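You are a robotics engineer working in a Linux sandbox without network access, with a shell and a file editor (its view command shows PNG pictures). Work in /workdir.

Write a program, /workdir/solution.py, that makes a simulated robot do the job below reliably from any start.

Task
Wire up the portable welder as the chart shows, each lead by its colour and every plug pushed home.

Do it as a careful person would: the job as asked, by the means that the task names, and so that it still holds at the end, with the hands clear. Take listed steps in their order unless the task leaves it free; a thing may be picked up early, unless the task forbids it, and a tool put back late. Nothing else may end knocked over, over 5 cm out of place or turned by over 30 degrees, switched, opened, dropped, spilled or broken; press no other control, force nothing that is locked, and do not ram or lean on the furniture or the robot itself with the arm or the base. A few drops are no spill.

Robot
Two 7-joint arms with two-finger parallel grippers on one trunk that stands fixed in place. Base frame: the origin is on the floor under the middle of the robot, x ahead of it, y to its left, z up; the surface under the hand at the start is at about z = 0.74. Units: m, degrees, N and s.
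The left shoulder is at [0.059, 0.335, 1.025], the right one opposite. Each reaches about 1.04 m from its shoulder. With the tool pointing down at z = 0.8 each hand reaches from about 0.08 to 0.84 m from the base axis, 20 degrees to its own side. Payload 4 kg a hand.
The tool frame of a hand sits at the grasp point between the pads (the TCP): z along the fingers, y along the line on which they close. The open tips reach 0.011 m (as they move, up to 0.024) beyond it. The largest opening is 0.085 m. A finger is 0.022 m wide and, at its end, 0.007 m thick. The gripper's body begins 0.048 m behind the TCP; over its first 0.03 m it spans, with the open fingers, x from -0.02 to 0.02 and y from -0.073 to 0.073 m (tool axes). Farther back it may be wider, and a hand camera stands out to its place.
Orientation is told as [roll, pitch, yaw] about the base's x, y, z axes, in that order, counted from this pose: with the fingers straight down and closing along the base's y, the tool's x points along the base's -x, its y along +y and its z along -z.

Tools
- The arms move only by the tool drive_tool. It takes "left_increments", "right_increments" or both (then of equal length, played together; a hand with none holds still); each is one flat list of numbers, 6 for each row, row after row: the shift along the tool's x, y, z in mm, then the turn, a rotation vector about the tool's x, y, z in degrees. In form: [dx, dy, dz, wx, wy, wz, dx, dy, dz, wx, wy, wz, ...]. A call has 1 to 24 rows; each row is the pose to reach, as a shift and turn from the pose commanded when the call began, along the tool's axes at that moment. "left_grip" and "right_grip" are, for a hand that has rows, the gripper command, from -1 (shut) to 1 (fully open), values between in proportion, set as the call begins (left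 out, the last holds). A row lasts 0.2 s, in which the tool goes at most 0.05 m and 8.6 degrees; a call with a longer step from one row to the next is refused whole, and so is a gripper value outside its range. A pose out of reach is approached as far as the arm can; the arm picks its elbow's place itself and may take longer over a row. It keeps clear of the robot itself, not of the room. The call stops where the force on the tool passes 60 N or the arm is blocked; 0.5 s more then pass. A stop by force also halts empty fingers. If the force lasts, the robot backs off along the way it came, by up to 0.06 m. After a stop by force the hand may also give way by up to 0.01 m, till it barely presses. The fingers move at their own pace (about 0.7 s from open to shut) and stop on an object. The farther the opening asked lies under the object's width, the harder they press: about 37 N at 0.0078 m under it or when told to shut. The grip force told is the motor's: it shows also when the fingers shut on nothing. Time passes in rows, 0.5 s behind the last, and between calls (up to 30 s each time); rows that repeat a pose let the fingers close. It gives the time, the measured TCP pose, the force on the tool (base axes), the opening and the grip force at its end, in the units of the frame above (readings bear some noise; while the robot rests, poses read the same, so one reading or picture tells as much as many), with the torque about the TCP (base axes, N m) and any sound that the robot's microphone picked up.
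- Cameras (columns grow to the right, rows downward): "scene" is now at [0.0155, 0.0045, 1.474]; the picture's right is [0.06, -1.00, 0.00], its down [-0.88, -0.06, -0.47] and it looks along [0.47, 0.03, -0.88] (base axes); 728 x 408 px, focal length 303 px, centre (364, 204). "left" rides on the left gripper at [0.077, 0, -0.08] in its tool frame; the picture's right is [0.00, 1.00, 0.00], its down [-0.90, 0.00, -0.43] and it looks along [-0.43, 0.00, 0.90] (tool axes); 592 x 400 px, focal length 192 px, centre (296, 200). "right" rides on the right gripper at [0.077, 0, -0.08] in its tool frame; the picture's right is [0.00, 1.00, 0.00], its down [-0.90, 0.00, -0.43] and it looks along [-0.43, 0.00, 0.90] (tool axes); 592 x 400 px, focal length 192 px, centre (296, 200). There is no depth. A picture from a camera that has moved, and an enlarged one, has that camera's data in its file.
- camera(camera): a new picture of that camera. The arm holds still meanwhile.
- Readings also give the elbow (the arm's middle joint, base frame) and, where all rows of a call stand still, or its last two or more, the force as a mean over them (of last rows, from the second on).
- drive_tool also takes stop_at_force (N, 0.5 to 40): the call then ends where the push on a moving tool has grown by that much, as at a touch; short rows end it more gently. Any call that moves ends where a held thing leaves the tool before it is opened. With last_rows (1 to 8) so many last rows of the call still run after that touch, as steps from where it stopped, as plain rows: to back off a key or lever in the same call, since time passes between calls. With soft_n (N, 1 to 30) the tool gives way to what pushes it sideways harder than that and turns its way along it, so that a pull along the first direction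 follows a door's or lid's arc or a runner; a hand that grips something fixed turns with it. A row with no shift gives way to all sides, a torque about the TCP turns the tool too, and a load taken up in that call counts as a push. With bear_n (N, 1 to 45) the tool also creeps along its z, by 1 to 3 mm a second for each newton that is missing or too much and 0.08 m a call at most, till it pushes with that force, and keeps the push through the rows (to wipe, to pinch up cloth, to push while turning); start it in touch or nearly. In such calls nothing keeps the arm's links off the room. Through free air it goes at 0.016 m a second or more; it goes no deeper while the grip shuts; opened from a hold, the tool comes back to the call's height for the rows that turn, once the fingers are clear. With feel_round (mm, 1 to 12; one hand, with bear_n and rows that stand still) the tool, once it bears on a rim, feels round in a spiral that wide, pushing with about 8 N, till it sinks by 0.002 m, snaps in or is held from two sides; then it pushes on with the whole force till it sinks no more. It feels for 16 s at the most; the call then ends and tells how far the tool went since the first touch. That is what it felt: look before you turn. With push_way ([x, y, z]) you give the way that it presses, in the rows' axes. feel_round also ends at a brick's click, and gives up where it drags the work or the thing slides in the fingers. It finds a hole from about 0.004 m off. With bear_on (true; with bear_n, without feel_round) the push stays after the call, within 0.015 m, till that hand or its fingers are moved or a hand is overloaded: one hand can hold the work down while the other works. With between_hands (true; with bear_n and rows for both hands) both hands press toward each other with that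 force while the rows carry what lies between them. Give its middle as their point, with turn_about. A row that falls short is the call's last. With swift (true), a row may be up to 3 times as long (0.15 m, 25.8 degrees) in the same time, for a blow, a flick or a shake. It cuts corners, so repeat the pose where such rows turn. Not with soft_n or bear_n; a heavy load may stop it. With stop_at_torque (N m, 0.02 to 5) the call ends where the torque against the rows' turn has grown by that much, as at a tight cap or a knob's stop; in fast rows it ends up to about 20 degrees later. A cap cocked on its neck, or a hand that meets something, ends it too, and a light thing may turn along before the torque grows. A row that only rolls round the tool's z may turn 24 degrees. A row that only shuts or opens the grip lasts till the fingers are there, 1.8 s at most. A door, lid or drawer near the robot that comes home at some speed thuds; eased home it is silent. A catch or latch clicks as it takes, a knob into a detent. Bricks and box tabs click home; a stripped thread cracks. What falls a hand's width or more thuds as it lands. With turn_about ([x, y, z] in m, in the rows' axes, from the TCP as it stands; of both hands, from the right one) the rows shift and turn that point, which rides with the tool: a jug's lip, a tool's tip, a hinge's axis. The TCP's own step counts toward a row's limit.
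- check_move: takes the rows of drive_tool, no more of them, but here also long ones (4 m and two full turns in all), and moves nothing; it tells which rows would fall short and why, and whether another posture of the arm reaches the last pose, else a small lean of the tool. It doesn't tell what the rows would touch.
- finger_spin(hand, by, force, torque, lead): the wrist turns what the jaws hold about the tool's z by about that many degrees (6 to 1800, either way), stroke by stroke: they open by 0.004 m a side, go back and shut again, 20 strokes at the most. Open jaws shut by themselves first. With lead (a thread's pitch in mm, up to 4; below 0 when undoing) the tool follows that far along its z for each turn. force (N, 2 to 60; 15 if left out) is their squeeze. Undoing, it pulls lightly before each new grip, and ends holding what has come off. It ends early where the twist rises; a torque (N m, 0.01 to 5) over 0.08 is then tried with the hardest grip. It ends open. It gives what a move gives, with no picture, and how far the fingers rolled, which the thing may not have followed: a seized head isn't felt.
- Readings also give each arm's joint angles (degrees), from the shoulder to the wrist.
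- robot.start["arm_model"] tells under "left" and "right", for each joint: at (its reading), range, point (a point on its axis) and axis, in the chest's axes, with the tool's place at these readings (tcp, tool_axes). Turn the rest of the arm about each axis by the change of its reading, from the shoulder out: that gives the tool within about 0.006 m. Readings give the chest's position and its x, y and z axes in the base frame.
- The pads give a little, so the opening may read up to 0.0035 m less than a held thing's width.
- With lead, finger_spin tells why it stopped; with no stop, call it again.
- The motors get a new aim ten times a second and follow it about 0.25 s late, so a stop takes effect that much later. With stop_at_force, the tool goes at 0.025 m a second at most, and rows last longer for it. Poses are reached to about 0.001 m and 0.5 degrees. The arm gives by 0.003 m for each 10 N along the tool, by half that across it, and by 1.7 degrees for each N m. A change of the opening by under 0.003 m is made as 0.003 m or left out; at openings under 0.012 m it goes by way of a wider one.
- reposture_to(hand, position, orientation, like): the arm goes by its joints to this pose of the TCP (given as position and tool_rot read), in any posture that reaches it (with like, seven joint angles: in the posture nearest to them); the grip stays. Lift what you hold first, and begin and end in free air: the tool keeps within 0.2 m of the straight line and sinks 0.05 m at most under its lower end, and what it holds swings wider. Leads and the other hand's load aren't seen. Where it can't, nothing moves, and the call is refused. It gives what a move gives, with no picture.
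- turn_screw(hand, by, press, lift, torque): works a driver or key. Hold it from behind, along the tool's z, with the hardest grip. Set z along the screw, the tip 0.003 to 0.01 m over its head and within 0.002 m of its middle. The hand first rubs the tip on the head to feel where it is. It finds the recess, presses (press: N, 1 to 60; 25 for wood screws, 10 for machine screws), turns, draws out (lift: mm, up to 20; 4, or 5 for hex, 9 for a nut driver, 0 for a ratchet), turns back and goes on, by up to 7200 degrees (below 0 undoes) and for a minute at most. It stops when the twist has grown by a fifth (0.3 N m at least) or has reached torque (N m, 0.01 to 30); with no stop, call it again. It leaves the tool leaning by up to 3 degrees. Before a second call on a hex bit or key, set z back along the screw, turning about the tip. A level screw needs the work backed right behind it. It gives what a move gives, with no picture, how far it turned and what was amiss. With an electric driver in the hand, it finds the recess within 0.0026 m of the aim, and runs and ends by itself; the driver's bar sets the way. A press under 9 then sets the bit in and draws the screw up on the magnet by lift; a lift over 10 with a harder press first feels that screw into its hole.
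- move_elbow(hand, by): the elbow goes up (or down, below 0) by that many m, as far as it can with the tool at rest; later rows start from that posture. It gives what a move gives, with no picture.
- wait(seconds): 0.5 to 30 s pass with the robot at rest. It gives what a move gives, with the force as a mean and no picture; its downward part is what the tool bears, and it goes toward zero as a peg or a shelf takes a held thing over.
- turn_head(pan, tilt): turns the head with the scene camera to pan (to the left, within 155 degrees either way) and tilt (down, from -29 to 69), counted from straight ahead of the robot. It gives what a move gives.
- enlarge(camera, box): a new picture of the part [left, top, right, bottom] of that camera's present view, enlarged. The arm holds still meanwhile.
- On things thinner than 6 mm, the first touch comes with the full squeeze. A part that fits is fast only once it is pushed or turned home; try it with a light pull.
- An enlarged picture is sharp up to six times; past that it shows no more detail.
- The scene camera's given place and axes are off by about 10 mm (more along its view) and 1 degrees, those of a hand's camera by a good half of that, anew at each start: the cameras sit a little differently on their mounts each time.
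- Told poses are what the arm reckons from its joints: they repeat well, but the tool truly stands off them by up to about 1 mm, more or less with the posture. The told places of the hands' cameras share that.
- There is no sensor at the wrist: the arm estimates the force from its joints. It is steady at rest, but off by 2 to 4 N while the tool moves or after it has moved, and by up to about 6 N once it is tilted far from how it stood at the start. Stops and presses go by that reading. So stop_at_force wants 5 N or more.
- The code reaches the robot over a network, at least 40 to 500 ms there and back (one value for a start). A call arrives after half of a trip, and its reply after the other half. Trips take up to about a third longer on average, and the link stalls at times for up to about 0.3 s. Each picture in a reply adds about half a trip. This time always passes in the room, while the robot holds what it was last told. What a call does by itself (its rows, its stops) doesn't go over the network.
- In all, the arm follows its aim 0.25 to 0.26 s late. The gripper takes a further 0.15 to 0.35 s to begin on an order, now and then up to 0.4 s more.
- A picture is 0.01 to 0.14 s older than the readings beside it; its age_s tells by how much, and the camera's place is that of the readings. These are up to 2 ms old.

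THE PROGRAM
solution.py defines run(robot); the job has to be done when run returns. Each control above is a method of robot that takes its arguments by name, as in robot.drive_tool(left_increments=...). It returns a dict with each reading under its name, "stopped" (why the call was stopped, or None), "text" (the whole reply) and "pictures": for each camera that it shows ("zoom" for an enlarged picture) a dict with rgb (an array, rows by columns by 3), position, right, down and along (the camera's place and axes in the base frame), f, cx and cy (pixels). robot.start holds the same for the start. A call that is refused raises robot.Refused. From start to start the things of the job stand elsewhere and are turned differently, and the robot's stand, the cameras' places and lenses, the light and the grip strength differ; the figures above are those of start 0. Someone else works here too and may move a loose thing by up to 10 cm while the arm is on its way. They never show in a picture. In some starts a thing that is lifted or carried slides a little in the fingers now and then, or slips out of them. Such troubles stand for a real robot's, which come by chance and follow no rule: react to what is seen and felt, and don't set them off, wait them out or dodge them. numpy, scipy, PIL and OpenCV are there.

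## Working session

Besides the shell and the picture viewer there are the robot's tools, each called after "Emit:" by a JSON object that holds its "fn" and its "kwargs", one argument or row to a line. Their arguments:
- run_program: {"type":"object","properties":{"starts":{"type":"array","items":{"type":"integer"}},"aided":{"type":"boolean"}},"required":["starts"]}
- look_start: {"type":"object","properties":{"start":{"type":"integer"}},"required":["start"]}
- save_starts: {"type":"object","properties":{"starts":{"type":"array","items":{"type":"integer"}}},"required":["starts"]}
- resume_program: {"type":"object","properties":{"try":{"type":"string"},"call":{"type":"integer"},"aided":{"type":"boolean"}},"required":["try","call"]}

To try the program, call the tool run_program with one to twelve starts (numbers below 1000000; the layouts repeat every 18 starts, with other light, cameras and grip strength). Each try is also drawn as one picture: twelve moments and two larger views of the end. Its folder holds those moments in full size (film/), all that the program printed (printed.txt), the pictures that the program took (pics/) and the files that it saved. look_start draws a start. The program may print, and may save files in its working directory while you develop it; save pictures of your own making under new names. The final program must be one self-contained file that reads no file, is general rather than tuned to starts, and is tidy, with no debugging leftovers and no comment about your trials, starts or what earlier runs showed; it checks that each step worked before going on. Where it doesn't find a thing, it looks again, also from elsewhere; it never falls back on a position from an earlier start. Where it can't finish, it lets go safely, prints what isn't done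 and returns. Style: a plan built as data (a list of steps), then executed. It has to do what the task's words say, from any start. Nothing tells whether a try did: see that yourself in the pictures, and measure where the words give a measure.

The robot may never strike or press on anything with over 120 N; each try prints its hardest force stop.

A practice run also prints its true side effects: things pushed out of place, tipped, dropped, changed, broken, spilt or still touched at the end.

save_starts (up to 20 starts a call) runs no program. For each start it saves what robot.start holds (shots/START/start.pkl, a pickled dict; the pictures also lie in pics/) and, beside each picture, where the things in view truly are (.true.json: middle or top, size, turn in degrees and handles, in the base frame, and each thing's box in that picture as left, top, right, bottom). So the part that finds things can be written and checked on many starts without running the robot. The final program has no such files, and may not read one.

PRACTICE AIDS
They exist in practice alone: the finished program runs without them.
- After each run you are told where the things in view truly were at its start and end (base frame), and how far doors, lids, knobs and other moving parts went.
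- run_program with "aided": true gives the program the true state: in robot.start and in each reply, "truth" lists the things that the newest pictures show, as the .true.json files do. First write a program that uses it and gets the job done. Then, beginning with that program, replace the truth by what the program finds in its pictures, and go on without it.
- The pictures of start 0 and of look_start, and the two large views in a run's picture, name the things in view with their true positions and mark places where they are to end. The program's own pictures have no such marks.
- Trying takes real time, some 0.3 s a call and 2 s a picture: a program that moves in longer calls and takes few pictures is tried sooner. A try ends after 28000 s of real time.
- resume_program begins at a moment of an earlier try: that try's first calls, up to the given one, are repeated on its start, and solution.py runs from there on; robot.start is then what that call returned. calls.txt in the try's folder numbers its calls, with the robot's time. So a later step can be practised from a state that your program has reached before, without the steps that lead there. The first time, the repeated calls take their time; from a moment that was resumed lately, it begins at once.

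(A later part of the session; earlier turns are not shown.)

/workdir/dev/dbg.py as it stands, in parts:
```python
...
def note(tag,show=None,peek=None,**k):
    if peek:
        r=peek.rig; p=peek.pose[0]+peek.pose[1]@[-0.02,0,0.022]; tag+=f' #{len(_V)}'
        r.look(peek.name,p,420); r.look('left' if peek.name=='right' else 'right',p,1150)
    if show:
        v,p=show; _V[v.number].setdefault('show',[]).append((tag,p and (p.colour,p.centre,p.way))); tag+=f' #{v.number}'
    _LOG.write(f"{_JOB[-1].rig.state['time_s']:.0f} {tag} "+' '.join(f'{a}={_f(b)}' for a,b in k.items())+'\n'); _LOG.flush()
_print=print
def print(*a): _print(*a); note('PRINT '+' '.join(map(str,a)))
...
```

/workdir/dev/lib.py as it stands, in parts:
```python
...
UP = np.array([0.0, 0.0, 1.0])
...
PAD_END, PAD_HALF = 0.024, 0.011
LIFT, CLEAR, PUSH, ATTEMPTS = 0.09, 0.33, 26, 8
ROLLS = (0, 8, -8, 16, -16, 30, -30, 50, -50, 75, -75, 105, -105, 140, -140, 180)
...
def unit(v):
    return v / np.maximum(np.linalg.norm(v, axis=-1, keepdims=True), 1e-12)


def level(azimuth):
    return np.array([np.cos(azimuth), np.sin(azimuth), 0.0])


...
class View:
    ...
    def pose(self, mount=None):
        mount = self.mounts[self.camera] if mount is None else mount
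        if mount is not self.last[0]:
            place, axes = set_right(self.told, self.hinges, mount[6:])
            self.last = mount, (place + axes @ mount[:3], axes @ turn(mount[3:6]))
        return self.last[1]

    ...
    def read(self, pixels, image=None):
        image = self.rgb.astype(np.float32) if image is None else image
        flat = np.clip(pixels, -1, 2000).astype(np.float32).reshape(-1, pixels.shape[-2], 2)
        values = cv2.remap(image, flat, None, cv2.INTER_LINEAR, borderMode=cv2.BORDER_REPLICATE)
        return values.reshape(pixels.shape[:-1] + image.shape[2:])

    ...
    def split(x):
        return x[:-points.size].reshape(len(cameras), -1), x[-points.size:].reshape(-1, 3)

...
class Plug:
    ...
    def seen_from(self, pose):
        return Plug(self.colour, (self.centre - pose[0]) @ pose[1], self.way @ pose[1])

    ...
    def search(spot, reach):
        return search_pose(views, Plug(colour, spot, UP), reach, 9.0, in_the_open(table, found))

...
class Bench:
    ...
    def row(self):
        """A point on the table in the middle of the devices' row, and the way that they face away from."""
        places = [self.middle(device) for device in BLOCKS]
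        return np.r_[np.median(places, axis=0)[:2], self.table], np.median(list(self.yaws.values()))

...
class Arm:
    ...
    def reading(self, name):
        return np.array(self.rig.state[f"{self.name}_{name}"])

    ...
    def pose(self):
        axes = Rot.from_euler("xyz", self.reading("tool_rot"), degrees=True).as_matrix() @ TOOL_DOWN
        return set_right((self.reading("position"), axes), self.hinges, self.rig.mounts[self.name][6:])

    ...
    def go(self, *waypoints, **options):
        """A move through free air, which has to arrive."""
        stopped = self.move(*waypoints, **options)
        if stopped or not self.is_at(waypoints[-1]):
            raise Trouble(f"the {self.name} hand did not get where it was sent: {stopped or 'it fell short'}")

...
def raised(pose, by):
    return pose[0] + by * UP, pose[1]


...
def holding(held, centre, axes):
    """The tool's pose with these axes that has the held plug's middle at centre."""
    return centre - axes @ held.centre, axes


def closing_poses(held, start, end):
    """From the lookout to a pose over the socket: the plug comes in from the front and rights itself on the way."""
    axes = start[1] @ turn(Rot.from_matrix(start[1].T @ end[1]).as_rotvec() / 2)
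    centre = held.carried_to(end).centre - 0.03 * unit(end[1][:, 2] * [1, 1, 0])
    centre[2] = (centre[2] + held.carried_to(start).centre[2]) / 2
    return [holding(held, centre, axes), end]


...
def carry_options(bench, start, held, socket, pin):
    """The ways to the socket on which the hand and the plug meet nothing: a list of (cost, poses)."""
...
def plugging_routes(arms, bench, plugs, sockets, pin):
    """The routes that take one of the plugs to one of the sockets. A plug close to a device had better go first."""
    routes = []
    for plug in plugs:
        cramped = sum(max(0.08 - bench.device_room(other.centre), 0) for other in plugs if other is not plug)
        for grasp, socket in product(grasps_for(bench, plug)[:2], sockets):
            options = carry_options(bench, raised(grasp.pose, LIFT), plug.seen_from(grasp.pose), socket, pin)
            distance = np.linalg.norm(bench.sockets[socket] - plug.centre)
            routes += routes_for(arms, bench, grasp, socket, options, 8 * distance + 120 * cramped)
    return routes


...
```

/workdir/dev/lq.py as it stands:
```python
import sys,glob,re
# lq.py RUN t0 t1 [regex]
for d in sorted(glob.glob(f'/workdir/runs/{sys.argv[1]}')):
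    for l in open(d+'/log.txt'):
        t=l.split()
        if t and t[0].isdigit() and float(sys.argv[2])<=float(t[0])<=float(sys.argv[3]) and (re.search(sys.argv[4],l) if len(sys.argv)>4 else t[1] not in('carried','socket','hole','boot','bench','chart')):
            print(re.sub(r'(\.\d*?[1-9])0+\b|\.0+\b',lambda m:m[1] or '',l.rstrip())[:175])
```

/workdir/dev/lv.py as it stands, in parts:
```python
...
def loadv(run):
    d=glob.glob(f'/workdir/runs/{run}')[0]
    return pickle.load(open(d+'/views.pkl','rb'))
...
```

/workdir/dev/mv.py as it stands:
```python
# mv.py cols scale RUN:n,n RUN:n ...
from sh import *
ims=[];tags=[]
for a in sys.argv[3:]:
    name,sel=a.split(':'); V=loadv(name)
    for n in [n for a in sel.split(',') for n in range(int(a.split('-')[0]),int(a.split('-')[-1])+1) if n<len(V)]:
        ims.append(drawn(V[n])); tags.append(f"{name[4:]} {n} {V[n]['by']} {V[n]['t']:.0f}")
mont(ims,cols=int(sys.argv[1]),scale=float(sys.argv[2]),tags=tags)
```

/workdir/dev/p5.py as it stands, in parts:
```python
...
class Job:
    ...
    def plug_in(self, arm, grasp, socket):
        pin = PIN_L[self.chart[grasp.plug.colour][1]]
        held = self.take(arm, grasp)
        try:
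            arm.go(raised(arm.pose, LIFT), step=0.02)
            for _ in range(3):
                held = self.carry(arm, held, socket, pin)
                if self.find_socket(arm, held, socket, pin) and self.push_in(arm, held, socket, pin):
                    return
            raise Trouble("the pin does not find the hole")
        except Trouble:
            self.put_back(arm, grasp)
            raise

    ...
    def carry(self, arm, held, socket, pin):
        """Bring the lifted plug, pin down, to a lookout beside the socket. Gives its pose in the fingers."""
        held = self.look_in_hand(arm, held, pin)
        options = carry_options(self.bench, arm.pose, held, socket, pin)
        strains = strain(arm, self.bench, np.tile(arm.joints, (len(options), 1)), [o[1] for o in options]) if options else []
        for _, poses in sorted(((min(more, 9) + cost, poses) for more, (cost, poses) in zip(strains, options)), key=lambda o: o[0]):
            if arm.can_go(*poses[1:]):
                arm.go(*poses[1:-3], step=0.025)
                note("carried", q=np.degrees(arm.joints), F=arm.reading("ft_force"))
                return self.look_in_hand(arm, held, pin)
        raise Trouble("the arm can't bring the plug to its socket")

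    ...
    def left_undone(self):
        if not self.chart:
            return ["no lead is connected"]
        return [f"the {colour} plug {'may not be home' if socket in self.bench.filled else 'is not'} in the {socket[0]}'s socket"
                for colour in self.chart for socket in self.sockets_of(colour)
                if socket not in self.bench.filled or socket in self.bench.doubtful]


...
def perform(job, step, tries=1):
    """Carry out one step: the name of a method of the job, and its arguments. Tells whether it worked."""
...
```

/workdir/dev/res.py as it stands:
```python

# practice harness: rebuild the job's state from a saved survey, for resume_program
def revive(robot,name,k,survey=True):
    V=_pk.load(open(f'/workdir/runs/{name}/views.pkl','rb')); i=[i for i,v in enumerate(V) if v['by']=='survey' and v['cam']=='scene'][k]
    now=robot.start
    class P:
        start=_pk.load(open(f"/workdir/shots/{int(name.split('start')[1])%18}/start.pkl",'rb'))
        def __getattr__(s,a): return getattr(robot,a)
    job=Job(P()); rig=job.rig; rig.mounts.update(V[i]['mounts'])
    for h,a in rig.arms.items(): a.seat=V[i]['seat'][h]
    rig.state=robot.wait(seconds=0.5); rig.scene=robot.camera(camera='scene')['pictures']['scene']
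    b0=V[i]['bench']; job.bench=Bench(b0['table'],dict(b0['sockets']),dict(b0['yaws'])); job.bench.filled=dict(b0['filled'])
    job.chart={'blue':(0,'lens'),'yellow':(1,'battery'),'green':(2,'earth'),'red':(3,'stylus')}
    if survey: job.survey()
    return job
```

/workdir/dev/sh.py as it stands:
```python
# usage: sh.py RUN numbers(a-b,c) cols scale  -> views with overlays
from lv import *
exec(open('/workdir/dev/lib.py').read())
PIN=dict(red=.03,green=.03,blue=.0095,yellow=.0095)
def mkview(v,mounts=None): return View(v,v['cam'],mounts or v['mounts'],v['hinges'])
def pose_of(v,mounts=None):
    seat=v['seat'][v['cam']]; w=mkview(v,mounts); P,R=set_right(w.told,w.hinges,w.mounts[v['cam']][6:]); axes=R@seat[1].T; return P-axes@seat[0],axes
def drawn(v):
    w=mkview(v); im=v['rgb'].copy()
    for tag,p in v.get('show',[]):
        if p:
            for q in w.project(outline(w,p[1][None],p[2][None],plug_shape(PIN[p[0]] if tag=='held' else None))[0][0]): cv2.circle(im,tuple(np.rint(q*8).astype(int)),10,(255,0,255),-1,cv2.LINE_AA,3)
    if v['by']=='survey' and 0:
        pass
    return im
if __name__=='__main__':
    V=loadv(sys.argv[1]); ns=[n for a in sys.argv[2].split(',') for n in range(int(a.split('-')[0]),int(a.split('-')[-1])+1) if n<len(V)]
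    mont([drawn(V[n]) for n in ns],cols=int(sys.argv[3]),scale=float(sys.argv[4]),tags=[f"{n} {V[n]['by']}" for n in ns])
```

View /workdir/v/a.png

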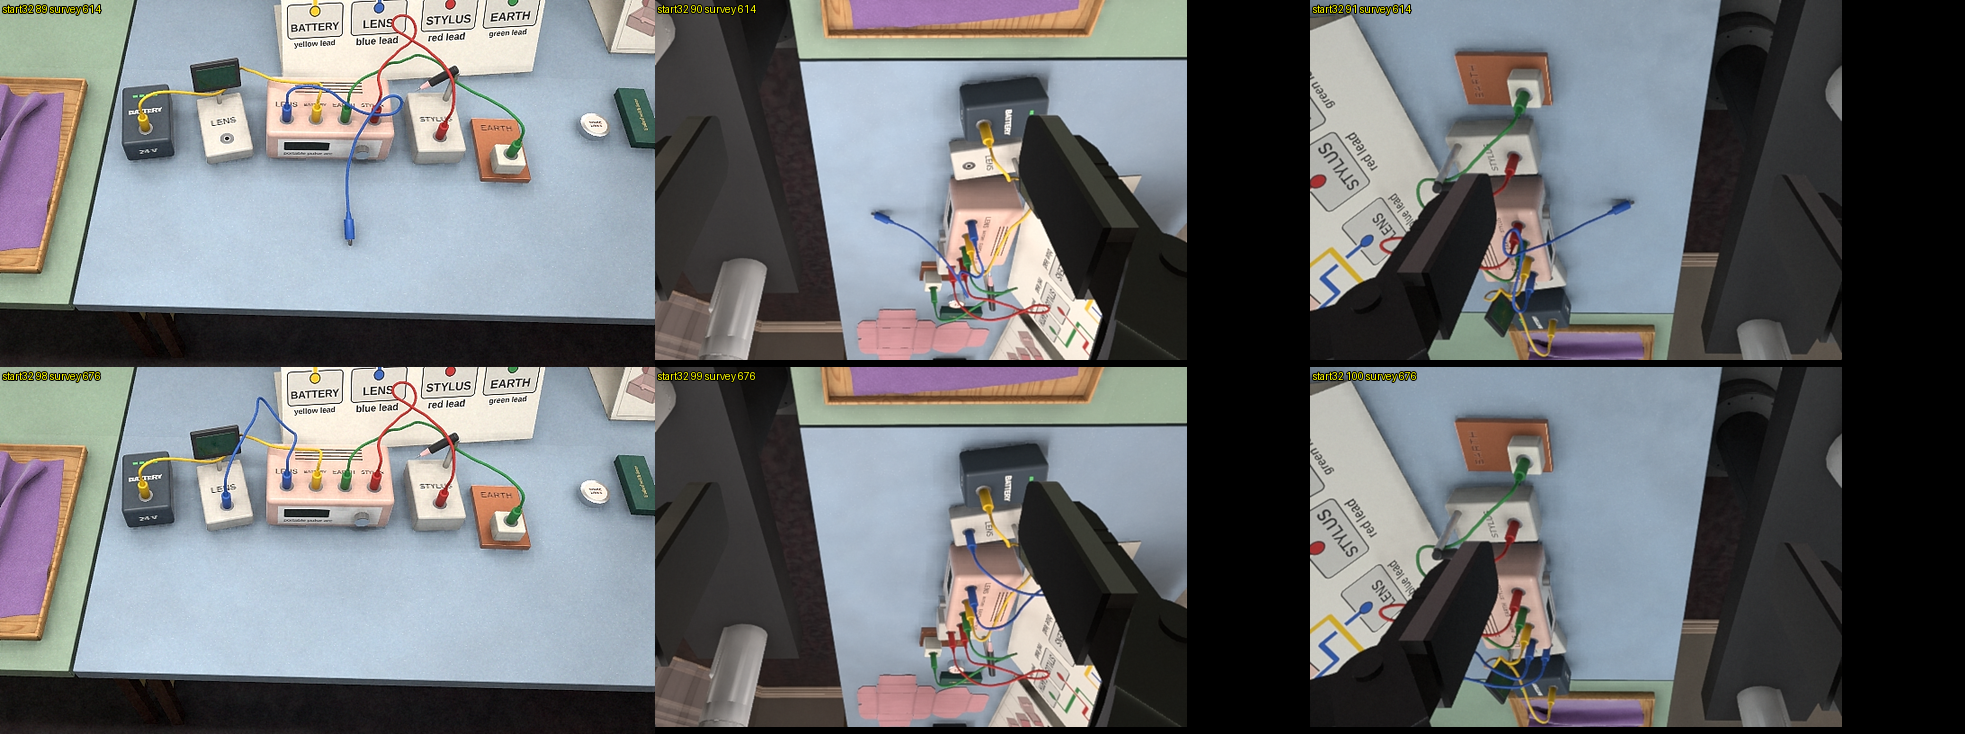

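```bash
cd /workdir/dev; python3 lq.py 042_start31 0 2000 | grep -v -E " (held|grip|seated|press n=(2|34|3)[ .])" | cut -c1-170 | tail -n +12 | head -70
```

```text
246 close #35 moved=[0.004 0.09 -0.083] way=[0.342 -0.94 -0.007] shares=[1 1 0.98 0.878] ahead=1 reverse=0.467
251 touch short=[-0.226 0.988 -0.812] F=[0.3 2.1 2.3] stopped=False
302 plugs yellow p0=[0.365 0.093 0.749 -0.976 -0.196 -0.092 0.124]
311 route arm=right socket=('battery', 0) style=[78 -16 0.022 0] s=0 at=[0.365 0.093 0.749] gcost=2.8 cost=5.3 tried=1
314 close #44 moved=[0.037 0.168 -0.005] way=[-0.97 -0.218 -0.111] shares=[1 0.959 0.796 0.939] ahead=1 reverse=0.467
319 touch short=[0.495 0.331 -1.1] F=[-0.6 0 2.9] stopped=False
377 plugs red p0=[0.39 0.079 0.747 -0.327 -0.945 -0.012 0.098] p1=[0.428 0.066 0.747 -0.333 -0.943 -0.004 0.059]
387 route arm=left socket=('welder', 3) style=[78 -8 0.022 0] s=0 at=[0.428 0.066 0.747] gcost=1.9 cost=3.8 tried=1
390 close #53 moved=[-0.062 -0.075 0.085] way=[-0.334 -0.943 0.002] shares=[1 0.918 1 0.939] ahead=1 reverse=0.467
395 touch short=[-0.071 0.15 -1.3] F=[0.2 0.4 3.1] stopped=False
443 plugs red p0=[0.376 0.026 0.749 -0.978 -0.151 -0.147 0.096]
452 route arm=left socket=('stylus', 0) style=[78 0 0.03 0] s=0 at=[0.376 0.026 0.749] gcost=0 cost=2.4 tried=1
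454 close #62 moved=[-0.123 -0.387 0.07] way=[-0.979 -0.153 -0.132] shares=[1 0.898 1 0.857] ahead=1 reverse=0.467
459 touch short=[-0.363 0.185 0.225] F=[0.7 -0.2 1.9] stopped=False
505 plugs blue p0=[0.415 -0.118 0.747 0.312 0.95 -0.001 0.073] p1=[0.453 -0.131 0.747 0.324 0.946 -0.018 0.034]
516 route arm=right socket=('welder', 0) style=[78 8 0.022 0] s=0 at=[0.453 -0.131 0.747] gcost=1.7 cost=4.7 tried=1
519 close #71 moved=[0.13 -0.158 -0.239] way=[0.313 0.95 -0.008] shares=[1 1 0.837 0.898] ahead=1 reverse=0.467
524 touch short=[0.604 0.513 -0.651] F=[-0.7 -1.1 1.3] stopped=False
570 plugs blue p0=[0.393 -0.088 0.75 -0.776 0.599 -0.198 0.084]
578 route arm=right socket=('lens', 0) style=[78 0 0.03 0] s=0 at=[0.393 -0.088 0.75] gcost=0 cost=3.3 tried=1
581 close #80 moved=[-0.054 -0.298 -0.005] way=[-0.777 0.596 -0.202] shares=[1 0.898 0.959 0.939] ahead=1 reverse=0.467
586 touch short=[0.11 0.026 0.38] F=[-0.8 -0.3 1] stopped=False
611 PRINT blue lead: the right hand did not get where it was sent: it fell short
618 moved welder by=[-24 39 0] yaw=-25.6
618 plugs blue p0=[0.41 -0.072 0.747 -0.914 -0.405 0.021 0.061]
629 route arm=left socket=None style=[70 0 0.03 0] s=0 at=[0.41 -0.072 0.747] gcost=0.32 cost=0.847 tried=1
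632 pinch #85 goal=[0.369 -0.094 0.769]
637 touch short=[0.082 -0.135 -1.5] F=[-0.7 -1.1 2] stopped=False
644 fetched width=14 F=[-0.3 0 2.2]
661 plugs blue p0=[0.401 -0.071 0.747 -0.913 -0.407 0.012 0.064]
673 route arm=left socket=None style=[70 0 0.03 0] s=0 at=[0.401 -0.071 0.747] gcost=0.32 cost=0.77 tried=1
676 pinch #89 goal=[0.369 -0.094 0.769]
681 touch short=[-0.377 -0.771 -1.6] F=[-0.3 -0.3 2.2] stopped=False
689 fetched width=14 F=[-0.2 0 2.8]
705 plugs blue p0=[0.396 -0.071 0.748 -0.923 -0.386 0.015 0.067]
718 route arm=left socket=None style=[70 0 0.03 0] s=0 at=[0.396 -0.071 0.748] gcost=0.32 cost=0.75 tried=1
720 pinch #93 goal=[0.369 -0.094 0.769]
725 touch short=[-0.542 -0.078 -1.5] F=[-0.4 -0.9 1.6] stopped=False
732 fetched width=13.7 F=[1 0.1 2.9]
748 plugs blue p0=[0.397 -0.07 0.747 -0.921 -0.39 0.018 0.065]
760 route arm=left socket=None style=[70 0 0.03 0] s=0 at=[0.397 -0.07 0.747] gcost=0.32 cost=0.765 tried=1
763 pinch #97 goal=[0.369 -0.094 0.769]
768 touch short=[-0.293 -0.341 -1.4] F=[-1.1 0 3.9] stopped=False
776 fetched width=14 F=[0.4 0.6 2.4]
792 plugs blue p0=[0.401 -0.07 0.747 -0.909 -0.416 0.012 0.063]
804 route arm=left socket=None style=[70 0 0.03 0] s=0 at=[0.401 -0.07 0.747] gcost=0.32 cost=0.777 tried=1
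807 pinch #101 goal=[0.369 -0.094 0.769]
812 touch short=[0.191 0.197 -1.5] F=[-1.4 -0.2 1.8] stopped=False
819 fetched width=13.7 F=[0.9 -0.8 2.4]
835 plugs blue p0=[0.399 -0.071 0.747 -0.914 -0.405 0.01 0.065]
847 route arm=left socket=None style=[70 0 0.03 0] s=0 at=[0.399 -0.071 0.747] gcost=0.32 cost=0.764 tried=1
850 pinch #105 goal=[0.369 -0.094 0.769]
855 touch short=[-0.682 -0.042 -1.5] F=[-2.2 -0.5 4.1] stopped=False
864 fetched width=14 F=[0 -1.1 2.6]
880 PRINT connect: the blue lead is not connected after 8 attempts
880 plugs blue p0=[0.401 -0.071 0.748 -0.909 -0.418 0.011 0.064]
891 route arm=left socket=None style=[70 0 0.03 0] s=0 at=[0.401 -0.071 0.748] gcost=0.32 cost=0.766 tried=1
894 pinch #109 goal=[0.369 -0.094 0.769]
899 touch short=[-0.257 -0.837 -1.6] F=[-1 0.6 3.4] stopped=False
907 fetched width=14 F=[-0.8 -0.2 2]
924 moved lens by=[1.1 16.2 0] yaw=-11
924 plugs blue p0=[0.396 -0.071 0.748 -0.915 -0.403 0.012 0.067]
931 route arm=right socket=('lens', 0) style=[78 0 0.03 0] s=0 at=[0.396 -0.071 0.748] gcost=0.471 cost=4.2 tried=1
934 close #113 moved=[0.146 -0.089 -0.162] way=[-0.915 -0.403 0.007] shares=[0.551 0.939 1 0.816] ahead=0.383 reverse=-0.058
938 PRINT blue lead: the plug is not where it was seen
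944 plugs blue p0=[0.396 -0.071 0.747 -0.919 -0.394 0.017 0.067]
951 route arm=right socket=('lens', 0) style=[78 0 0.03 0] s=0 at=[0.396 -0.071 0.747] gcost=2.5 cost=6.3 tried=1
954 close #117 moved=[0.074 -0.115 -0.035] way=[-0.919 -0.395 0.016] shares=[0.551 0.959 1 0.918] ahead=0.38 reverse=-0.081
958 PRINT blue lead: the plug is not where it was seen
964 plugs blue p0=[0.396 -0.071 0.747 -0.917 -0.4 0.012 0.067]
```

```bash
cd /workdir/dev; awk '$1>585 && $1<620' ../runs/042_start31/calls.log | cut -c1-200; python3 lq.py 042_start31 960 2000 | cut -c1-150; python3 mv.py 4 0.66 042_start31:77,81-82,83-86,113,114,117
```

```text
585.8 shut_on drive r n10 cmd=[0.1 -0.2 -30] got=[0.2 -0.2 -29.8] F=[-0.7, -0.4, 0.3] T=[0.12, -0.07, 0.02] w=30.0 p=[0.397 -0.091 0.767] q=[-2.1 58 -61 112 65 54 -130]  
587.6 shut_on drive r n2 cmd=[0.0 0.0 0.0] got=[0.1 -0.4 -0.8] F=[-0.8, -0.1, -0.1] T=[0.06, -0.09, 0.01] w=13.7 p=[0.397 -0.091 0.767] q=[-2.0 58 -60 112 65 54 -130]  
589.9 plug_in drive r n7 cmd=[-0.0 0.0 90] got=[0.3 0.1 90] F=[-0.2, 0.7, -0.5] T=[0.08, -0.03, -0.06] w=13.7 p=[0.397 -0.091 0.857] q=[-6.5 50 -70 107 53 63 -122]  
595.7 carry drive r n19 cmd=[56 212 -0.7] got=[57 206 -1.8] F=[-0.8, -10.7, -3.5] T=[0.1, -0.34, -0.64] w=13.7 p=[0.455 0.115 0.855] q=[42 57 -46 98 96 79 -134]  
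597.3 put_back drive r n4 cmd=[-0.0 0.0 45] got=[-1.7 1.0 42] F=[-0.6, -8.4, -6.6] T=[0.06, -0.06, -0.44] w=13.7 p=[0.453 0.116 0.897] q=[42 52 -48 97 92 79 -130]  
600.4 put_back drive r n11 cmd=[-56 -207 -40] got=[-52 -202 -38] F=[1.0, 2.9, 0.1] T=[0.0, 0.01, -0.03] w=13.7 p=[0.401 -0.086 0.860] q=[-6.3 50 -70 106 53 64 -121]  
602.0 put_back drive r n4 cmd=[-3.7 -5.3 -63] got=[-4.2 -5.7 -63] F=[0.6, 1.6, 1.4] T=[-0.01, -0.15, -0.06] w=13.7 p=[0.396 -0.092 0.797] q=[-3.8 55 -64 111 61 57 -127]  
604.9 put_back drive r n10 cmd=[0.5 0.5 -29.2] got=[0.7 -0.1 -29.6] F=[0.5, 1.6, 0.1] T=[0.02, 0.03, 0.05] w=13.7 p=[0.397 -0.092 0.768] q=[-2.0 57 -60 112 64 54 -129]  
606.5 put_back drive r n2 cmd=[0.0 0.0 0.0] got=[0.1 -0.0 0.0] F=[0.2, 0.9, -0.5] T=[0.01, 0.05, 0.04] w=30.5 p=[0.397 -0.092 0.768] q=[-2.0 57 -60 112 64 54 -129]  
610.7 withdraw drive r n15 cmd=[0.0 -0.1 302] got=[1.0 1.3 303] F=[0.0, -0.5, -0.9] T=[0.19, -0.04, 0.03] w=30.5 p=[0.398 -0.090 1.1] q=[-11.0 37 -84 83 36 92 -108]  
615.5 park repos r n1 cmd=[0.0 0.0 0.0] got=[-38 -410 9.7] F=[-0.1, -0.5, -1.2] T=[0.14, 0.05, 0.0] w=30.5 p=[0.360 -0.501 1.1] q=[-38 8.9 -0.8 91 -7.9 86 -52]  
617.5 park drive r n2 cmd=[0.0 0.0 0.0] got=[0.2 0.3 0.1] F=[-0.1, -0.5, -1.2] T=[0.14, 0.05, 0.0] w=85.1 p=[0.360 -0.5 1.1] q=[-38 8.9 -0.8 91 -7.8 86 -52]  
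964 plugs blue p0=[0.396 -0.071 0.747 -0.917 -0.4 0.012 0.067]
972 route arm=right socket=('lens', 0) style=[78 0 0.03 0] s=0 at=[0.396 -0.071 0.747] gcost=4.5 cost=8.2 tried=1
975 close #121 moved=[0.008 0.003 -0.045] way=[-0.918 -0.397 0.01] shares=[0.571 0.959 1 0.898] ahead=0.383 reverse=-0.058
979 PRINT blue lead: the plug is not where it was seen
985 plugs blue p0=[0.396 -0.071 0.747 -0.919 -0.395 0.018 0.067]
996 route arm=left socket=None style=[70 0 0.03 0] s=0.03 at=[0.422 -0.058 0.749] gcost=2.1 cost=3.5 tried=1
998 pinch #125 goal=[0.357 -0.051 0.769]
1003 touch short=[-0.398 -0.502 -1.7] F=[1.4 1.1 1.3] stopped=False
1005 grip style=(70, 0, 0.03, 0) width=6.7 force=27.8
1012 fetched width=6.7 F=[1 0.3 1.6]
1027 plugs blue p0=[0.363 -0.037 0.747 -0.988 0.152 0.01 0.061]
1034 route arm=right socket=('lens', 0) style=[78 0 0.03 0] s=0 at=[0.363 -0.037 0.747] gcost=0.342 cost=3.6 tried=1
1037 close #129 moved=[-0.177 -0.131 0.146] way=[-0.987 0.158 0.016] shares=[0.816 1 0.918 1] ahead=0.733 reverse=0.167
1042 touch short=[0.095 -0.232 -0.893] F=[-0.3 -1.3 3.8] stopped=False
1045 grip style=(78, 0, 0.03, 0) width=14 force=28.1
1048 held #130 at=[-5 -0.163 20.7] by=[-0.249 -0.163 -0.164] slant=78 wy=-0.005 support=0.698
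1053 held #131 at=[-5 -0.183 19.8] by=[-0.009 -0.02 -0.802] slant=77 wy=-0.001 support=0.531
1057 held #134 at=[-5.6 -0.184 20.7] by=[-0.665 -0 0.847] slant=78 wy=0.001 support=0.57
1065 press n=26 heard=['snap'] went=[-0.903 0.616 -15.3] F=[0.8 -0.4 -3.1] st=): it sank and bears again, or is held fro
1073 press n=34 heard=['snap'] went=[2.4 0.811 -6.4] F=[-3.5 -4.6 33] st=
1075 press n=2 heard=['snap'] went=[-1.7 -1.9 0.297] F=[2.2 3.1 2.1] st=
1075 seated top=-1.2 sprang=0.297 width=8.1
1090 PRINT Done: all plugs are home.
```

View /workdir/v/a.png

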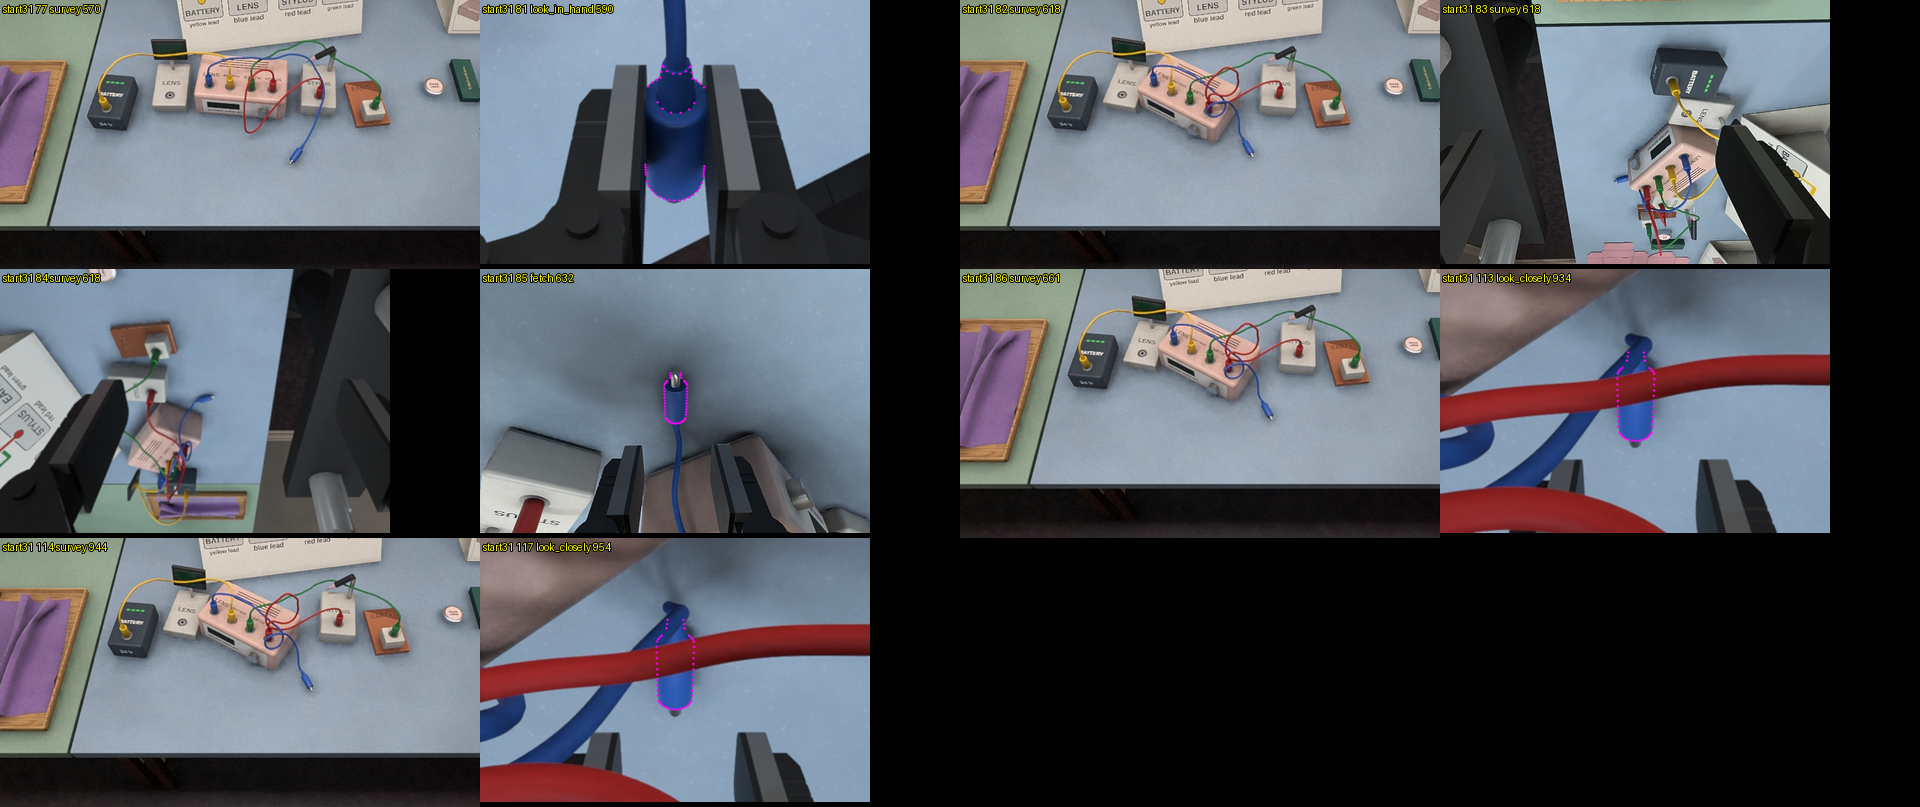

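```bash
cd /workdir/dev; grep -H " moved " ../runs/0[234]*/log.txt | sed 's/..\/runs\///; s/\/log.txt//' | awk -F'[:_]' '$1>=27' | grep -v -E "start32|^03[2-9]|^040" | cut -c1-100 | head -50; cat > t46.py <<'E'
import glob,re,numpy as np
R=[]
for d in sorted(glob.glob('/workdir/runs/0[234]*')):
    if int(d[14:17])<27: continue
    try: L=open(d+'/calls.log').read().splitlines()
    except: continue
    F0=None
    for l in L:
        t=l.split(); F=np.array(eval(re.search(r'F=(\[.*?\])',l)[1]))
        if t[1]=='shut_on': F0=F
        if t[1] in('plug_in','carry','find_socket','line_up') and F0 is not None: R.append((np.linalg.norm(F-F0),d[14:],t[0],t[1],F-F0))
for k in ('plug_in','carry','find_socket','line_up'): print(k,np.percentile([r[0] for r in R if r[3]==k],[50,90,97,99]).round(1))
for r in sorted(R,key=lambda r:-r[0])[:16]: print('%.1f'%r[0],*r[1:])
E
python3 t46.py
```

```text
027_start12:473 moved lens by=[-1.4 -5.8 0.000] yaw=3.0
027_start12:508 moved lens by=[-1.7 6.5 0.000] yaw=-3.0
027_start12:564 moved lens by=[1.8 -7.0 0.000] yaw=3.0
027_start12:616 moved lens by=[-2.1 6.8 0.000] yaw=-3.0
028_start17:386 moved welder by=[-2.3 0.014 0.000] yaw=1.7
028_start17:508 moved earth by=[0.092 4.0 0.000] yaw=-1.000
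028_start17:532 moved welder by=[2.2 1.1 0.000]
028_start17:574 moved welder by=[-2.7 -0.646 0.000] yaw=0.000
028_start2:668 moved lens by=[4.9 4.3 0.000] yaw=-1.000
028_start6:535 moved battery by=[-6.6 -4.3 0.000] yaw=5.0
028_start6:589 moved battery by=[4.9 8.3 0.000] yaw=-3.0
028_start6:589 moved lens by=[-0.153 -2.8 0.000] yaw=1.000
028_start7:212 moved welder by=[45 136 0.000] yaw=-8.1
028_start7:212 moved battery by=[6.7 89 0.000] yaw=-3.0
028_start7:212 moved lens by=[-15.8 92 0.000] yaw=45
028_start7:244 moved welder by=[12.7 83 0.000]
028_start7:709 moved earth by=[-2.8 87 0.000] yaw=-45
029_start2:562 moved welder by=[-4.2 -0.964 0.000]
029_start2:614 moved stylus by=[-4.2 30 0.000] yaw=-21.0
031_start11:504 moved stylus by=[-12.7 -83 0.000] yaw=45
031_start11:504 moved earth by=[14.6 -5.6 0.000] yaw=-5.0
031_start11:846 moved welder by=[-49 29.1 0.000] yaw=-33
031_start17:645 moved welder by=[-1.0 -0.074 0.000] yaw=-0.942
031_start17:669 moved welder by=[0.363 -1.8 0.000]
031_start17:709 moved welder by=[-1.2 1.9 0.000] yaw=0.033
031_start4:334 moved battery by=[-8.0 4.8 0.000] yaw=1.000
031_start4:392 moved battery by=[-0.479 -3.4 0.000] yaw=3.0
031_start4:447 moved battery by=[0.390 3.5 0.000] yaw=-1.000
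031_start4:502 moved battery by=[-0.361 -3.3 0.000] yaw=1.000
041_start20:322 moved earth by=[-2.4 3.1 0.000] yaw=-1.0
041_start20:627 moved stylus by=[-6.2 2.3 0.000] yaw=-1.000
041_start20:675 moved stylus by=[5.1 -2.3 0.000] yaw=1.000
041_start22:204 moved earth by=[-2.0 2.5 0.000] yaw=-1.0
041_start25:199 moved earth by=[-1.1 2.2 0.000] yaw=-1.0
041_start25:526 moved welder by=[-2.0 0.729 0.000] yaw=-1.6
041_start25:584 moved welder by=[1.3 -1.2 0.000] yaw=1.5
041_start27:460 moved welder by=[-1.3 2.2 0.000]
041_start27:465 moved welder by=[2.0 -2.0 0.000]
041_start27:504 moved welder by=[-0.988 0.327 0.000] yaw=1.000
041_start35:490 moved welder by=[-1.2 0.894 0.000] yaw=2.1
041_start35:557 moved welder by=[-0.606 -0.297 0.000] yaw=-3.4
041_start35:619 moved welder by=[1.1 0.126 0.000] yaw=1.5
042_start18:389 moved battery by=[-0.134 -2.2 0.000] yaw=1.000
042_start18:445 moved battery by=[-0.127 2.7 0.000] yaw=-1.000
042_start18:505 moved battery by=[0.669 -2.3 0.000] yaw=1.000
042_start18:565 moved battery by=[-0.801 2.3 0.000] yaw=-1.000
042_start19:547 moved lens by=[2.0 0.686 0.000] yaw=1.000
042_start19:660 moved lens by=[5.4 1.7 0.000] yaw=-1.000
042_start21:193 moved earth by=[-0.873 1.9 0.000] yaw=-1.0
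042_start21:257 moved battery by=[-5.3 -4.9 0.000] yaw=3.0
plug_in [2.4 4.4 5.6 6. ]
carry [3.4 5.3 6.2 8.3]
find_socket [4.  6.1 7.7 9.3]
line_up [ 3.9  6.4  8.1 10.4]
22.9 029_start2 531.8 line_up [  4.8   5.1 -21.8]
11.4 031_start11 460.1 line_up [-11.3   1.5   0. ]
11.3 031_start11 458.5 line_up [-11.2   1.2  -0.1]
11.1 042_start31 595.7 carry [  0.  -10.6  -3.4]
10.5 031_start11 456.4 find_socket [-9.8  2.6 -2.9]
10.2 031_start4 162.4 find_socket [ 4.2 -0.5 -9.3]
9.6 031_start4 164.4 line_up [ 2.8 -0.6 -9.2]
9.6 029_start2 569.4 carry [ 5.1  3.2 -7.5]
9.5 027_start9 536.0 carry [-2.4 -0.4 -9.2]
9.4 027_start9 541.2 line_up [-1.4 -1.8 -9.1]
9.3 027_start9 538.9 find_socket [-1.4 -0.9 -9.2]
9.1 028_start7 679.3 find_socket [ 0.9 -8.9 -1.9]
8.4 029_start2 561.9 carry [ 4.4  2.9 -6.5]
8.2 031_start4 287.5 find_socket [ 2.4  0.2 -7.8]
8.1 028_start7 676.0 carry [ 0.6 -7.2 -3.7]
8.1 031_start4 289.6 line_up [ 1.8 -1.3 -7.8]
```

```bash
cd /workdir/dev; mkdir -p old8; cp p*.py old8/; grep -E " (56[89]|57[0-2])\.[0-9] s" ../runs/042_start31/calls.txt; python3 - <<'E'
import re
s=open('p4.py').read()
s=s.replace('''def closing_poses(''','''def lifted_pose(bench, grasp, socket):
    """Where the hand goes with the plug that it has taken: straight up, or high over the lead's other end.

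    The latter lifts the cord off any plugs that it may lie behind, round which it would come taut.
    """
    plug = grasp.plug
    ends = [bench.sockets[other] for other, colour in bench.filled.items() if colour == plug.colour]
    posts = [bench.sockets[other] for other, colour in bench.filled.items() if colour != plug.colour]
    for end, post in product(ends, posts):
        if (post - end) @ (bench.sockets[socket] - end) < 0 and (plug.centre - post)[:2] @ unit((post - end)[:2]) > -0.03:
            return holding(plug.seen_from(grasp.pose), end + 0.33 * UP - 0.14 * level(bench.row()[1]), grasp.pose[1])
    return raised(grasp.pose, LIFT)


def closing_poses(''')
s=s.replace("carry_options(bench, raised(grasp.pose, LIFT), plug","carry_options(bench, lifted_pose(bench, grasp, socket), plug")
open('p4.py','w').write(s)
s=open('p5.py').read()
s=s.replace('''            arm.go(raised(arm.pose, LIFT), step=0.02)
''','''            arm.go(raised(arm.pose, LIFT), lifted_pose(self.bench, grasp, socket), step=0.02, stop_at_force=TUG)
            note("lifted", z=arm.pose[0][2], F=arm.reading("ft_force"))
''')
s=s.replace("arm.go(*poses[1:-3], step=0.025)","arm.go(*poses[1:-3], step=0.025, stop_at_force=TUG)")
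open('p5.py','w').write(s)
s=open('p1.py').read()
s=s.replace("LIFT, CLEAR, PUSH, ATTEMPTS = 0.09, 0.33, 26, 8","LIFT, CLEAR, PUSH, TUG, ATTEMPTS = 0.09, 0.33, 26, 8, 8")
open('p1.py','w').write(s)
E
sh mk.sh
cat > x9.py <<'E'
def _run(robot):
    job=revive(robot,'042_start31',7)
    _print(job.bench.filled)
    perform(job,('connect','blue'))
    print(job.left_undone())
E
cat lib.py dbg.py res.py x9.py > ../solution.py; python3 - <<'E'
from sh import *
V=loadv('042_start31')
print([(k,i,round(V[i]['t'])) for k,i in enumerate(i for i,v in enumerate(V) if v['by']=='survey' and v['cam']=='scene')])
E
```

```text
271 569.7 s drive_tool
272 570.0 s enlarge
273 570.6 s enlarge
274 571.1 s enlarge
[(0, 14, 84), (1, 23, 164), (2, 32, 231), (3, 41, 302), (4, 50, 377), (5, 59, 443), (6, 68, 505), (7, 77, 570), (8, 82, 618), (9, 86, 661), (10, 90, 705), (11, 94, 748), (12, 98, 792), (13, 102, 835), (14, 106, 880), (15, 110, 924), (16, 114, 944), (17, 118, 964), (18, 122, 985), (19, 126, 1027), (20, 135, 1090)]
```

Emit:
{"fn": "resume_program", "kwargs": {
  "try": "042_start31",
  "call": 271
}}

```text
start 31: the program ran to its end; ended at 890 s after 153 calls; force stops 0; side effects: none; picture: runs/046_start31/film.png
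truly, at the start (base frame, m): yellow lead middle [0.271, 0.183, 0.742]; yellow plug middle [0.293, 0.061, 0.747], turned 19.0 degrees; yellow plug middle [0.331, 0.075, 0.747], turned 19.0 degrees; blue lead middle [0.396, -0.242, 0.743]; blue plug middle [0.414, -0.119, 0.747], turned 169.0 degrees; blue plug middle [0.452, -0.131, 0.747], turned -154.0 degrees; red lead middle [0.424, 0.194, 0.743]; red plug middle [0.386, 0.07, 0.747], turned 165.0 degrees; red plug middle [0.424, 0.057, 0.747], turned -23.0 degrees; green lead middle [0.279, -0.152, 0.742]; green plug middle [0.314, -0.022, 0.747], turned 157.0 degrees; green plug middle [0.351, -0.038, 0.747], turned 157.0 degrees; stylus stand middle [0.541, -0.141, 0.797], turned -96.0 degrees; portable welder middle [0.532, 0.019, 0.776], turned -96.0 degrees; earth block middle [0.516, -0.245, 0.76], turned -83.0 degrees; battery pack middle [0.507, 0.286, 0.765], turned -97.0 degrees
truly, at the end (base frame, m): yellow lead middle [0.545, 0.173, 0.851]; yellow plug middle [0.476, 0.288, 0.804], turned -14.0 degrees; yellow plug middle [0.512, 0.042, 0.826], turned -39.0 degrees; blue lead middle [0.47, -0.023, 0.82]; blue plug middle [0.329, 0.013, 0.747], turned -116.0 degrees; blue plug middle [0.516, 0.084, 0.826], turned 153.0 degrees; red lead middle [0.475, -0.034, 0.835]; red plug middle [0.511, -0.138, 0.784], turned 1.0 degrees; red plug middle [0.504, -0.041, 0.816], turned 40.0 degrees; green lead middle [0.557, -0.123, 0.841]; green plug middle [0.486, -0.248, 0.784], turned -180.0 degrees; green plug middle [0.508, 0.0, 0.816], turned -141.0 degrees; pink mailer left inner wall middle [0.41, -0.498, 0.741], turned to 0.0 degrees (shut 90.0, open 0.0); purple cloth middle [0.459, 0.519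, 0.753], its own corners [[0.333, 0.609, 0.746], [0.332, 0.423, 0.748], [0.604, 0.449, 0.746], [0.597, 0.606, 0.746]], 64% lying open; pink mailer left wall top middle [0.41, -0.53, 0.741], turned to 0.0 degrees (shut 90.0, open 0.0); pink mailer left front ear middle [0.328, -0.571, 0.741], turned to -0.0 degrees (shut 90.0, open 0.0)
truly, parts that move: pink mailer left inner wall turns from 90 (shut) to 0 (open) degrees: 0 at the start, 0 to 0 on the way, 0 at the end; pink mailer left wall top turns from 90 (shut) to 0 (open) degrees: 0 at the start, 0 to 0 on the way, 0 at the end; pink mailer left front ear turns from 90 (shut) to 0 (open) degrees: -0 at the start, -0 to -0 on the way, -0 at the end; pink mailer left outer wall turns from 90 (shut) to 0 (open) degrees: -0 at the start, -0 to -0 on the way, -0 at the end
{('welder', 2): 'green', ('earth', 0): 'green', ('welder', 1): 'yellow', ('battery', 0): 'yellow', ('welder', 3): 'red', ('stylus', 0): 'red', ('welder', 0): 'blue'}
connect: the blue lead is not connected after 8 attempts
["the blue plug is not in the lens's socket"]
```

```bash
cd /workdir/dev; python3 lq.py 046_start31 0 2000 | cut -c1-170 | head -30; python3 mv.py 4 0.66 046_start31:0,3-9,11,15,19,23
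```

```text
571 plugs blue p0=[0.393 -0.087 0.75 -0.775 0.601 -0.194 0.084]
581 route arm=left socket=None style=[70 0 0.03 0] s=0 at=[0.393 -0.087 0.75] gcost=0.32 cost=0.983 tried=1
584 pinch #3 goal=[0.376 -0.071 0.769]
588 touch short=[-0.192 -0.669 -0.431] F=[0.8 -1 0.7] stopped=False
590 grip style=(70, 0, 0.03, 0) width=14 force=28.7
596 fetched width=14 F=[1.3 0 1.3]
609 plugs blue p0=[0.381 -0.076 0.75 -0.78 0.587 -0.217 0.089]
620 route arm=right socket=None style=[70 0 0.03 0] s=0 at=[0.381 -0.076 0.75] gcost=0.32 cost=0.958 tried=1
623 pinch #7 goal=[0.351 -0.064 0.769]
628 touch short=[-0.839 0.533 -1.2] F=[-0.6 0 1.5] stopped=False
630 grip style=(70, 0, 0.03, 0) width=13.7 force=28.8
635 fetched width=13.7 F=[0.8 1.1 -1.1]
651 plugs blue p0=[0.357 -0.064 0.749 -0.97 0.234 -0.072 0.108]
660 route arm=left socket=None style=[70 0 0.03 0] s=0 at=[0.357 -0.064 0.749] gcost=0.32 cost=0.782 tried=1
663 pinch #11 goal=[0.36 -0.065 0.769]
668 touch short=[0.432 -0.347 -1.7] F=[-0.1 -0.7 0.5] stopped=False
670 grip style=(70, 0, 0.03, 0) width=14 force=28.8
676 fetched width=14 F=[1 1.3 1.5]
690 moved battery by=[-0.791 -1.9 0] yaw=1
690 plugs blue p0=[0.353 -0.068 0.748 -0.999 -0.025 0.022 0.113]
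702 route arm=left socket=None style=[70 0 0.03 0] s=0 at=[0.353 -0.068 0.748] gcost=0.32 cost=0.759 tried=1
705 pinch #15 goal=[0.318 -0.064 0.769]
710 touch short=[0.126 0.331 -1.1] F=[-1 -1.5 1.6] stopped=False
712 grip style=(70, 0, 0.03, 0) width=13.7 force=28.3
717 fetched width=13.7 F=[0.1 -0.6 3.1]
734 plugs blue p0=[0.324 -0.064 0.748 -0.996 0.071 -0.058 0.141]
743 route arm=left socket=None style=[70 0 0.03 0] s=0 at=[0.324 -0.064 0.748] gcost=0.32 cost=0.68 tried=1
746 pinch #19 goal=[0.347 -0.046 0.769]
751 touch short=[-0.007 -0.652 -1.7] F=[0.3 0.6 2.1] stopped=False
754 grip style=(70, 0, 0.03, 0) width=14 force=29.2
```

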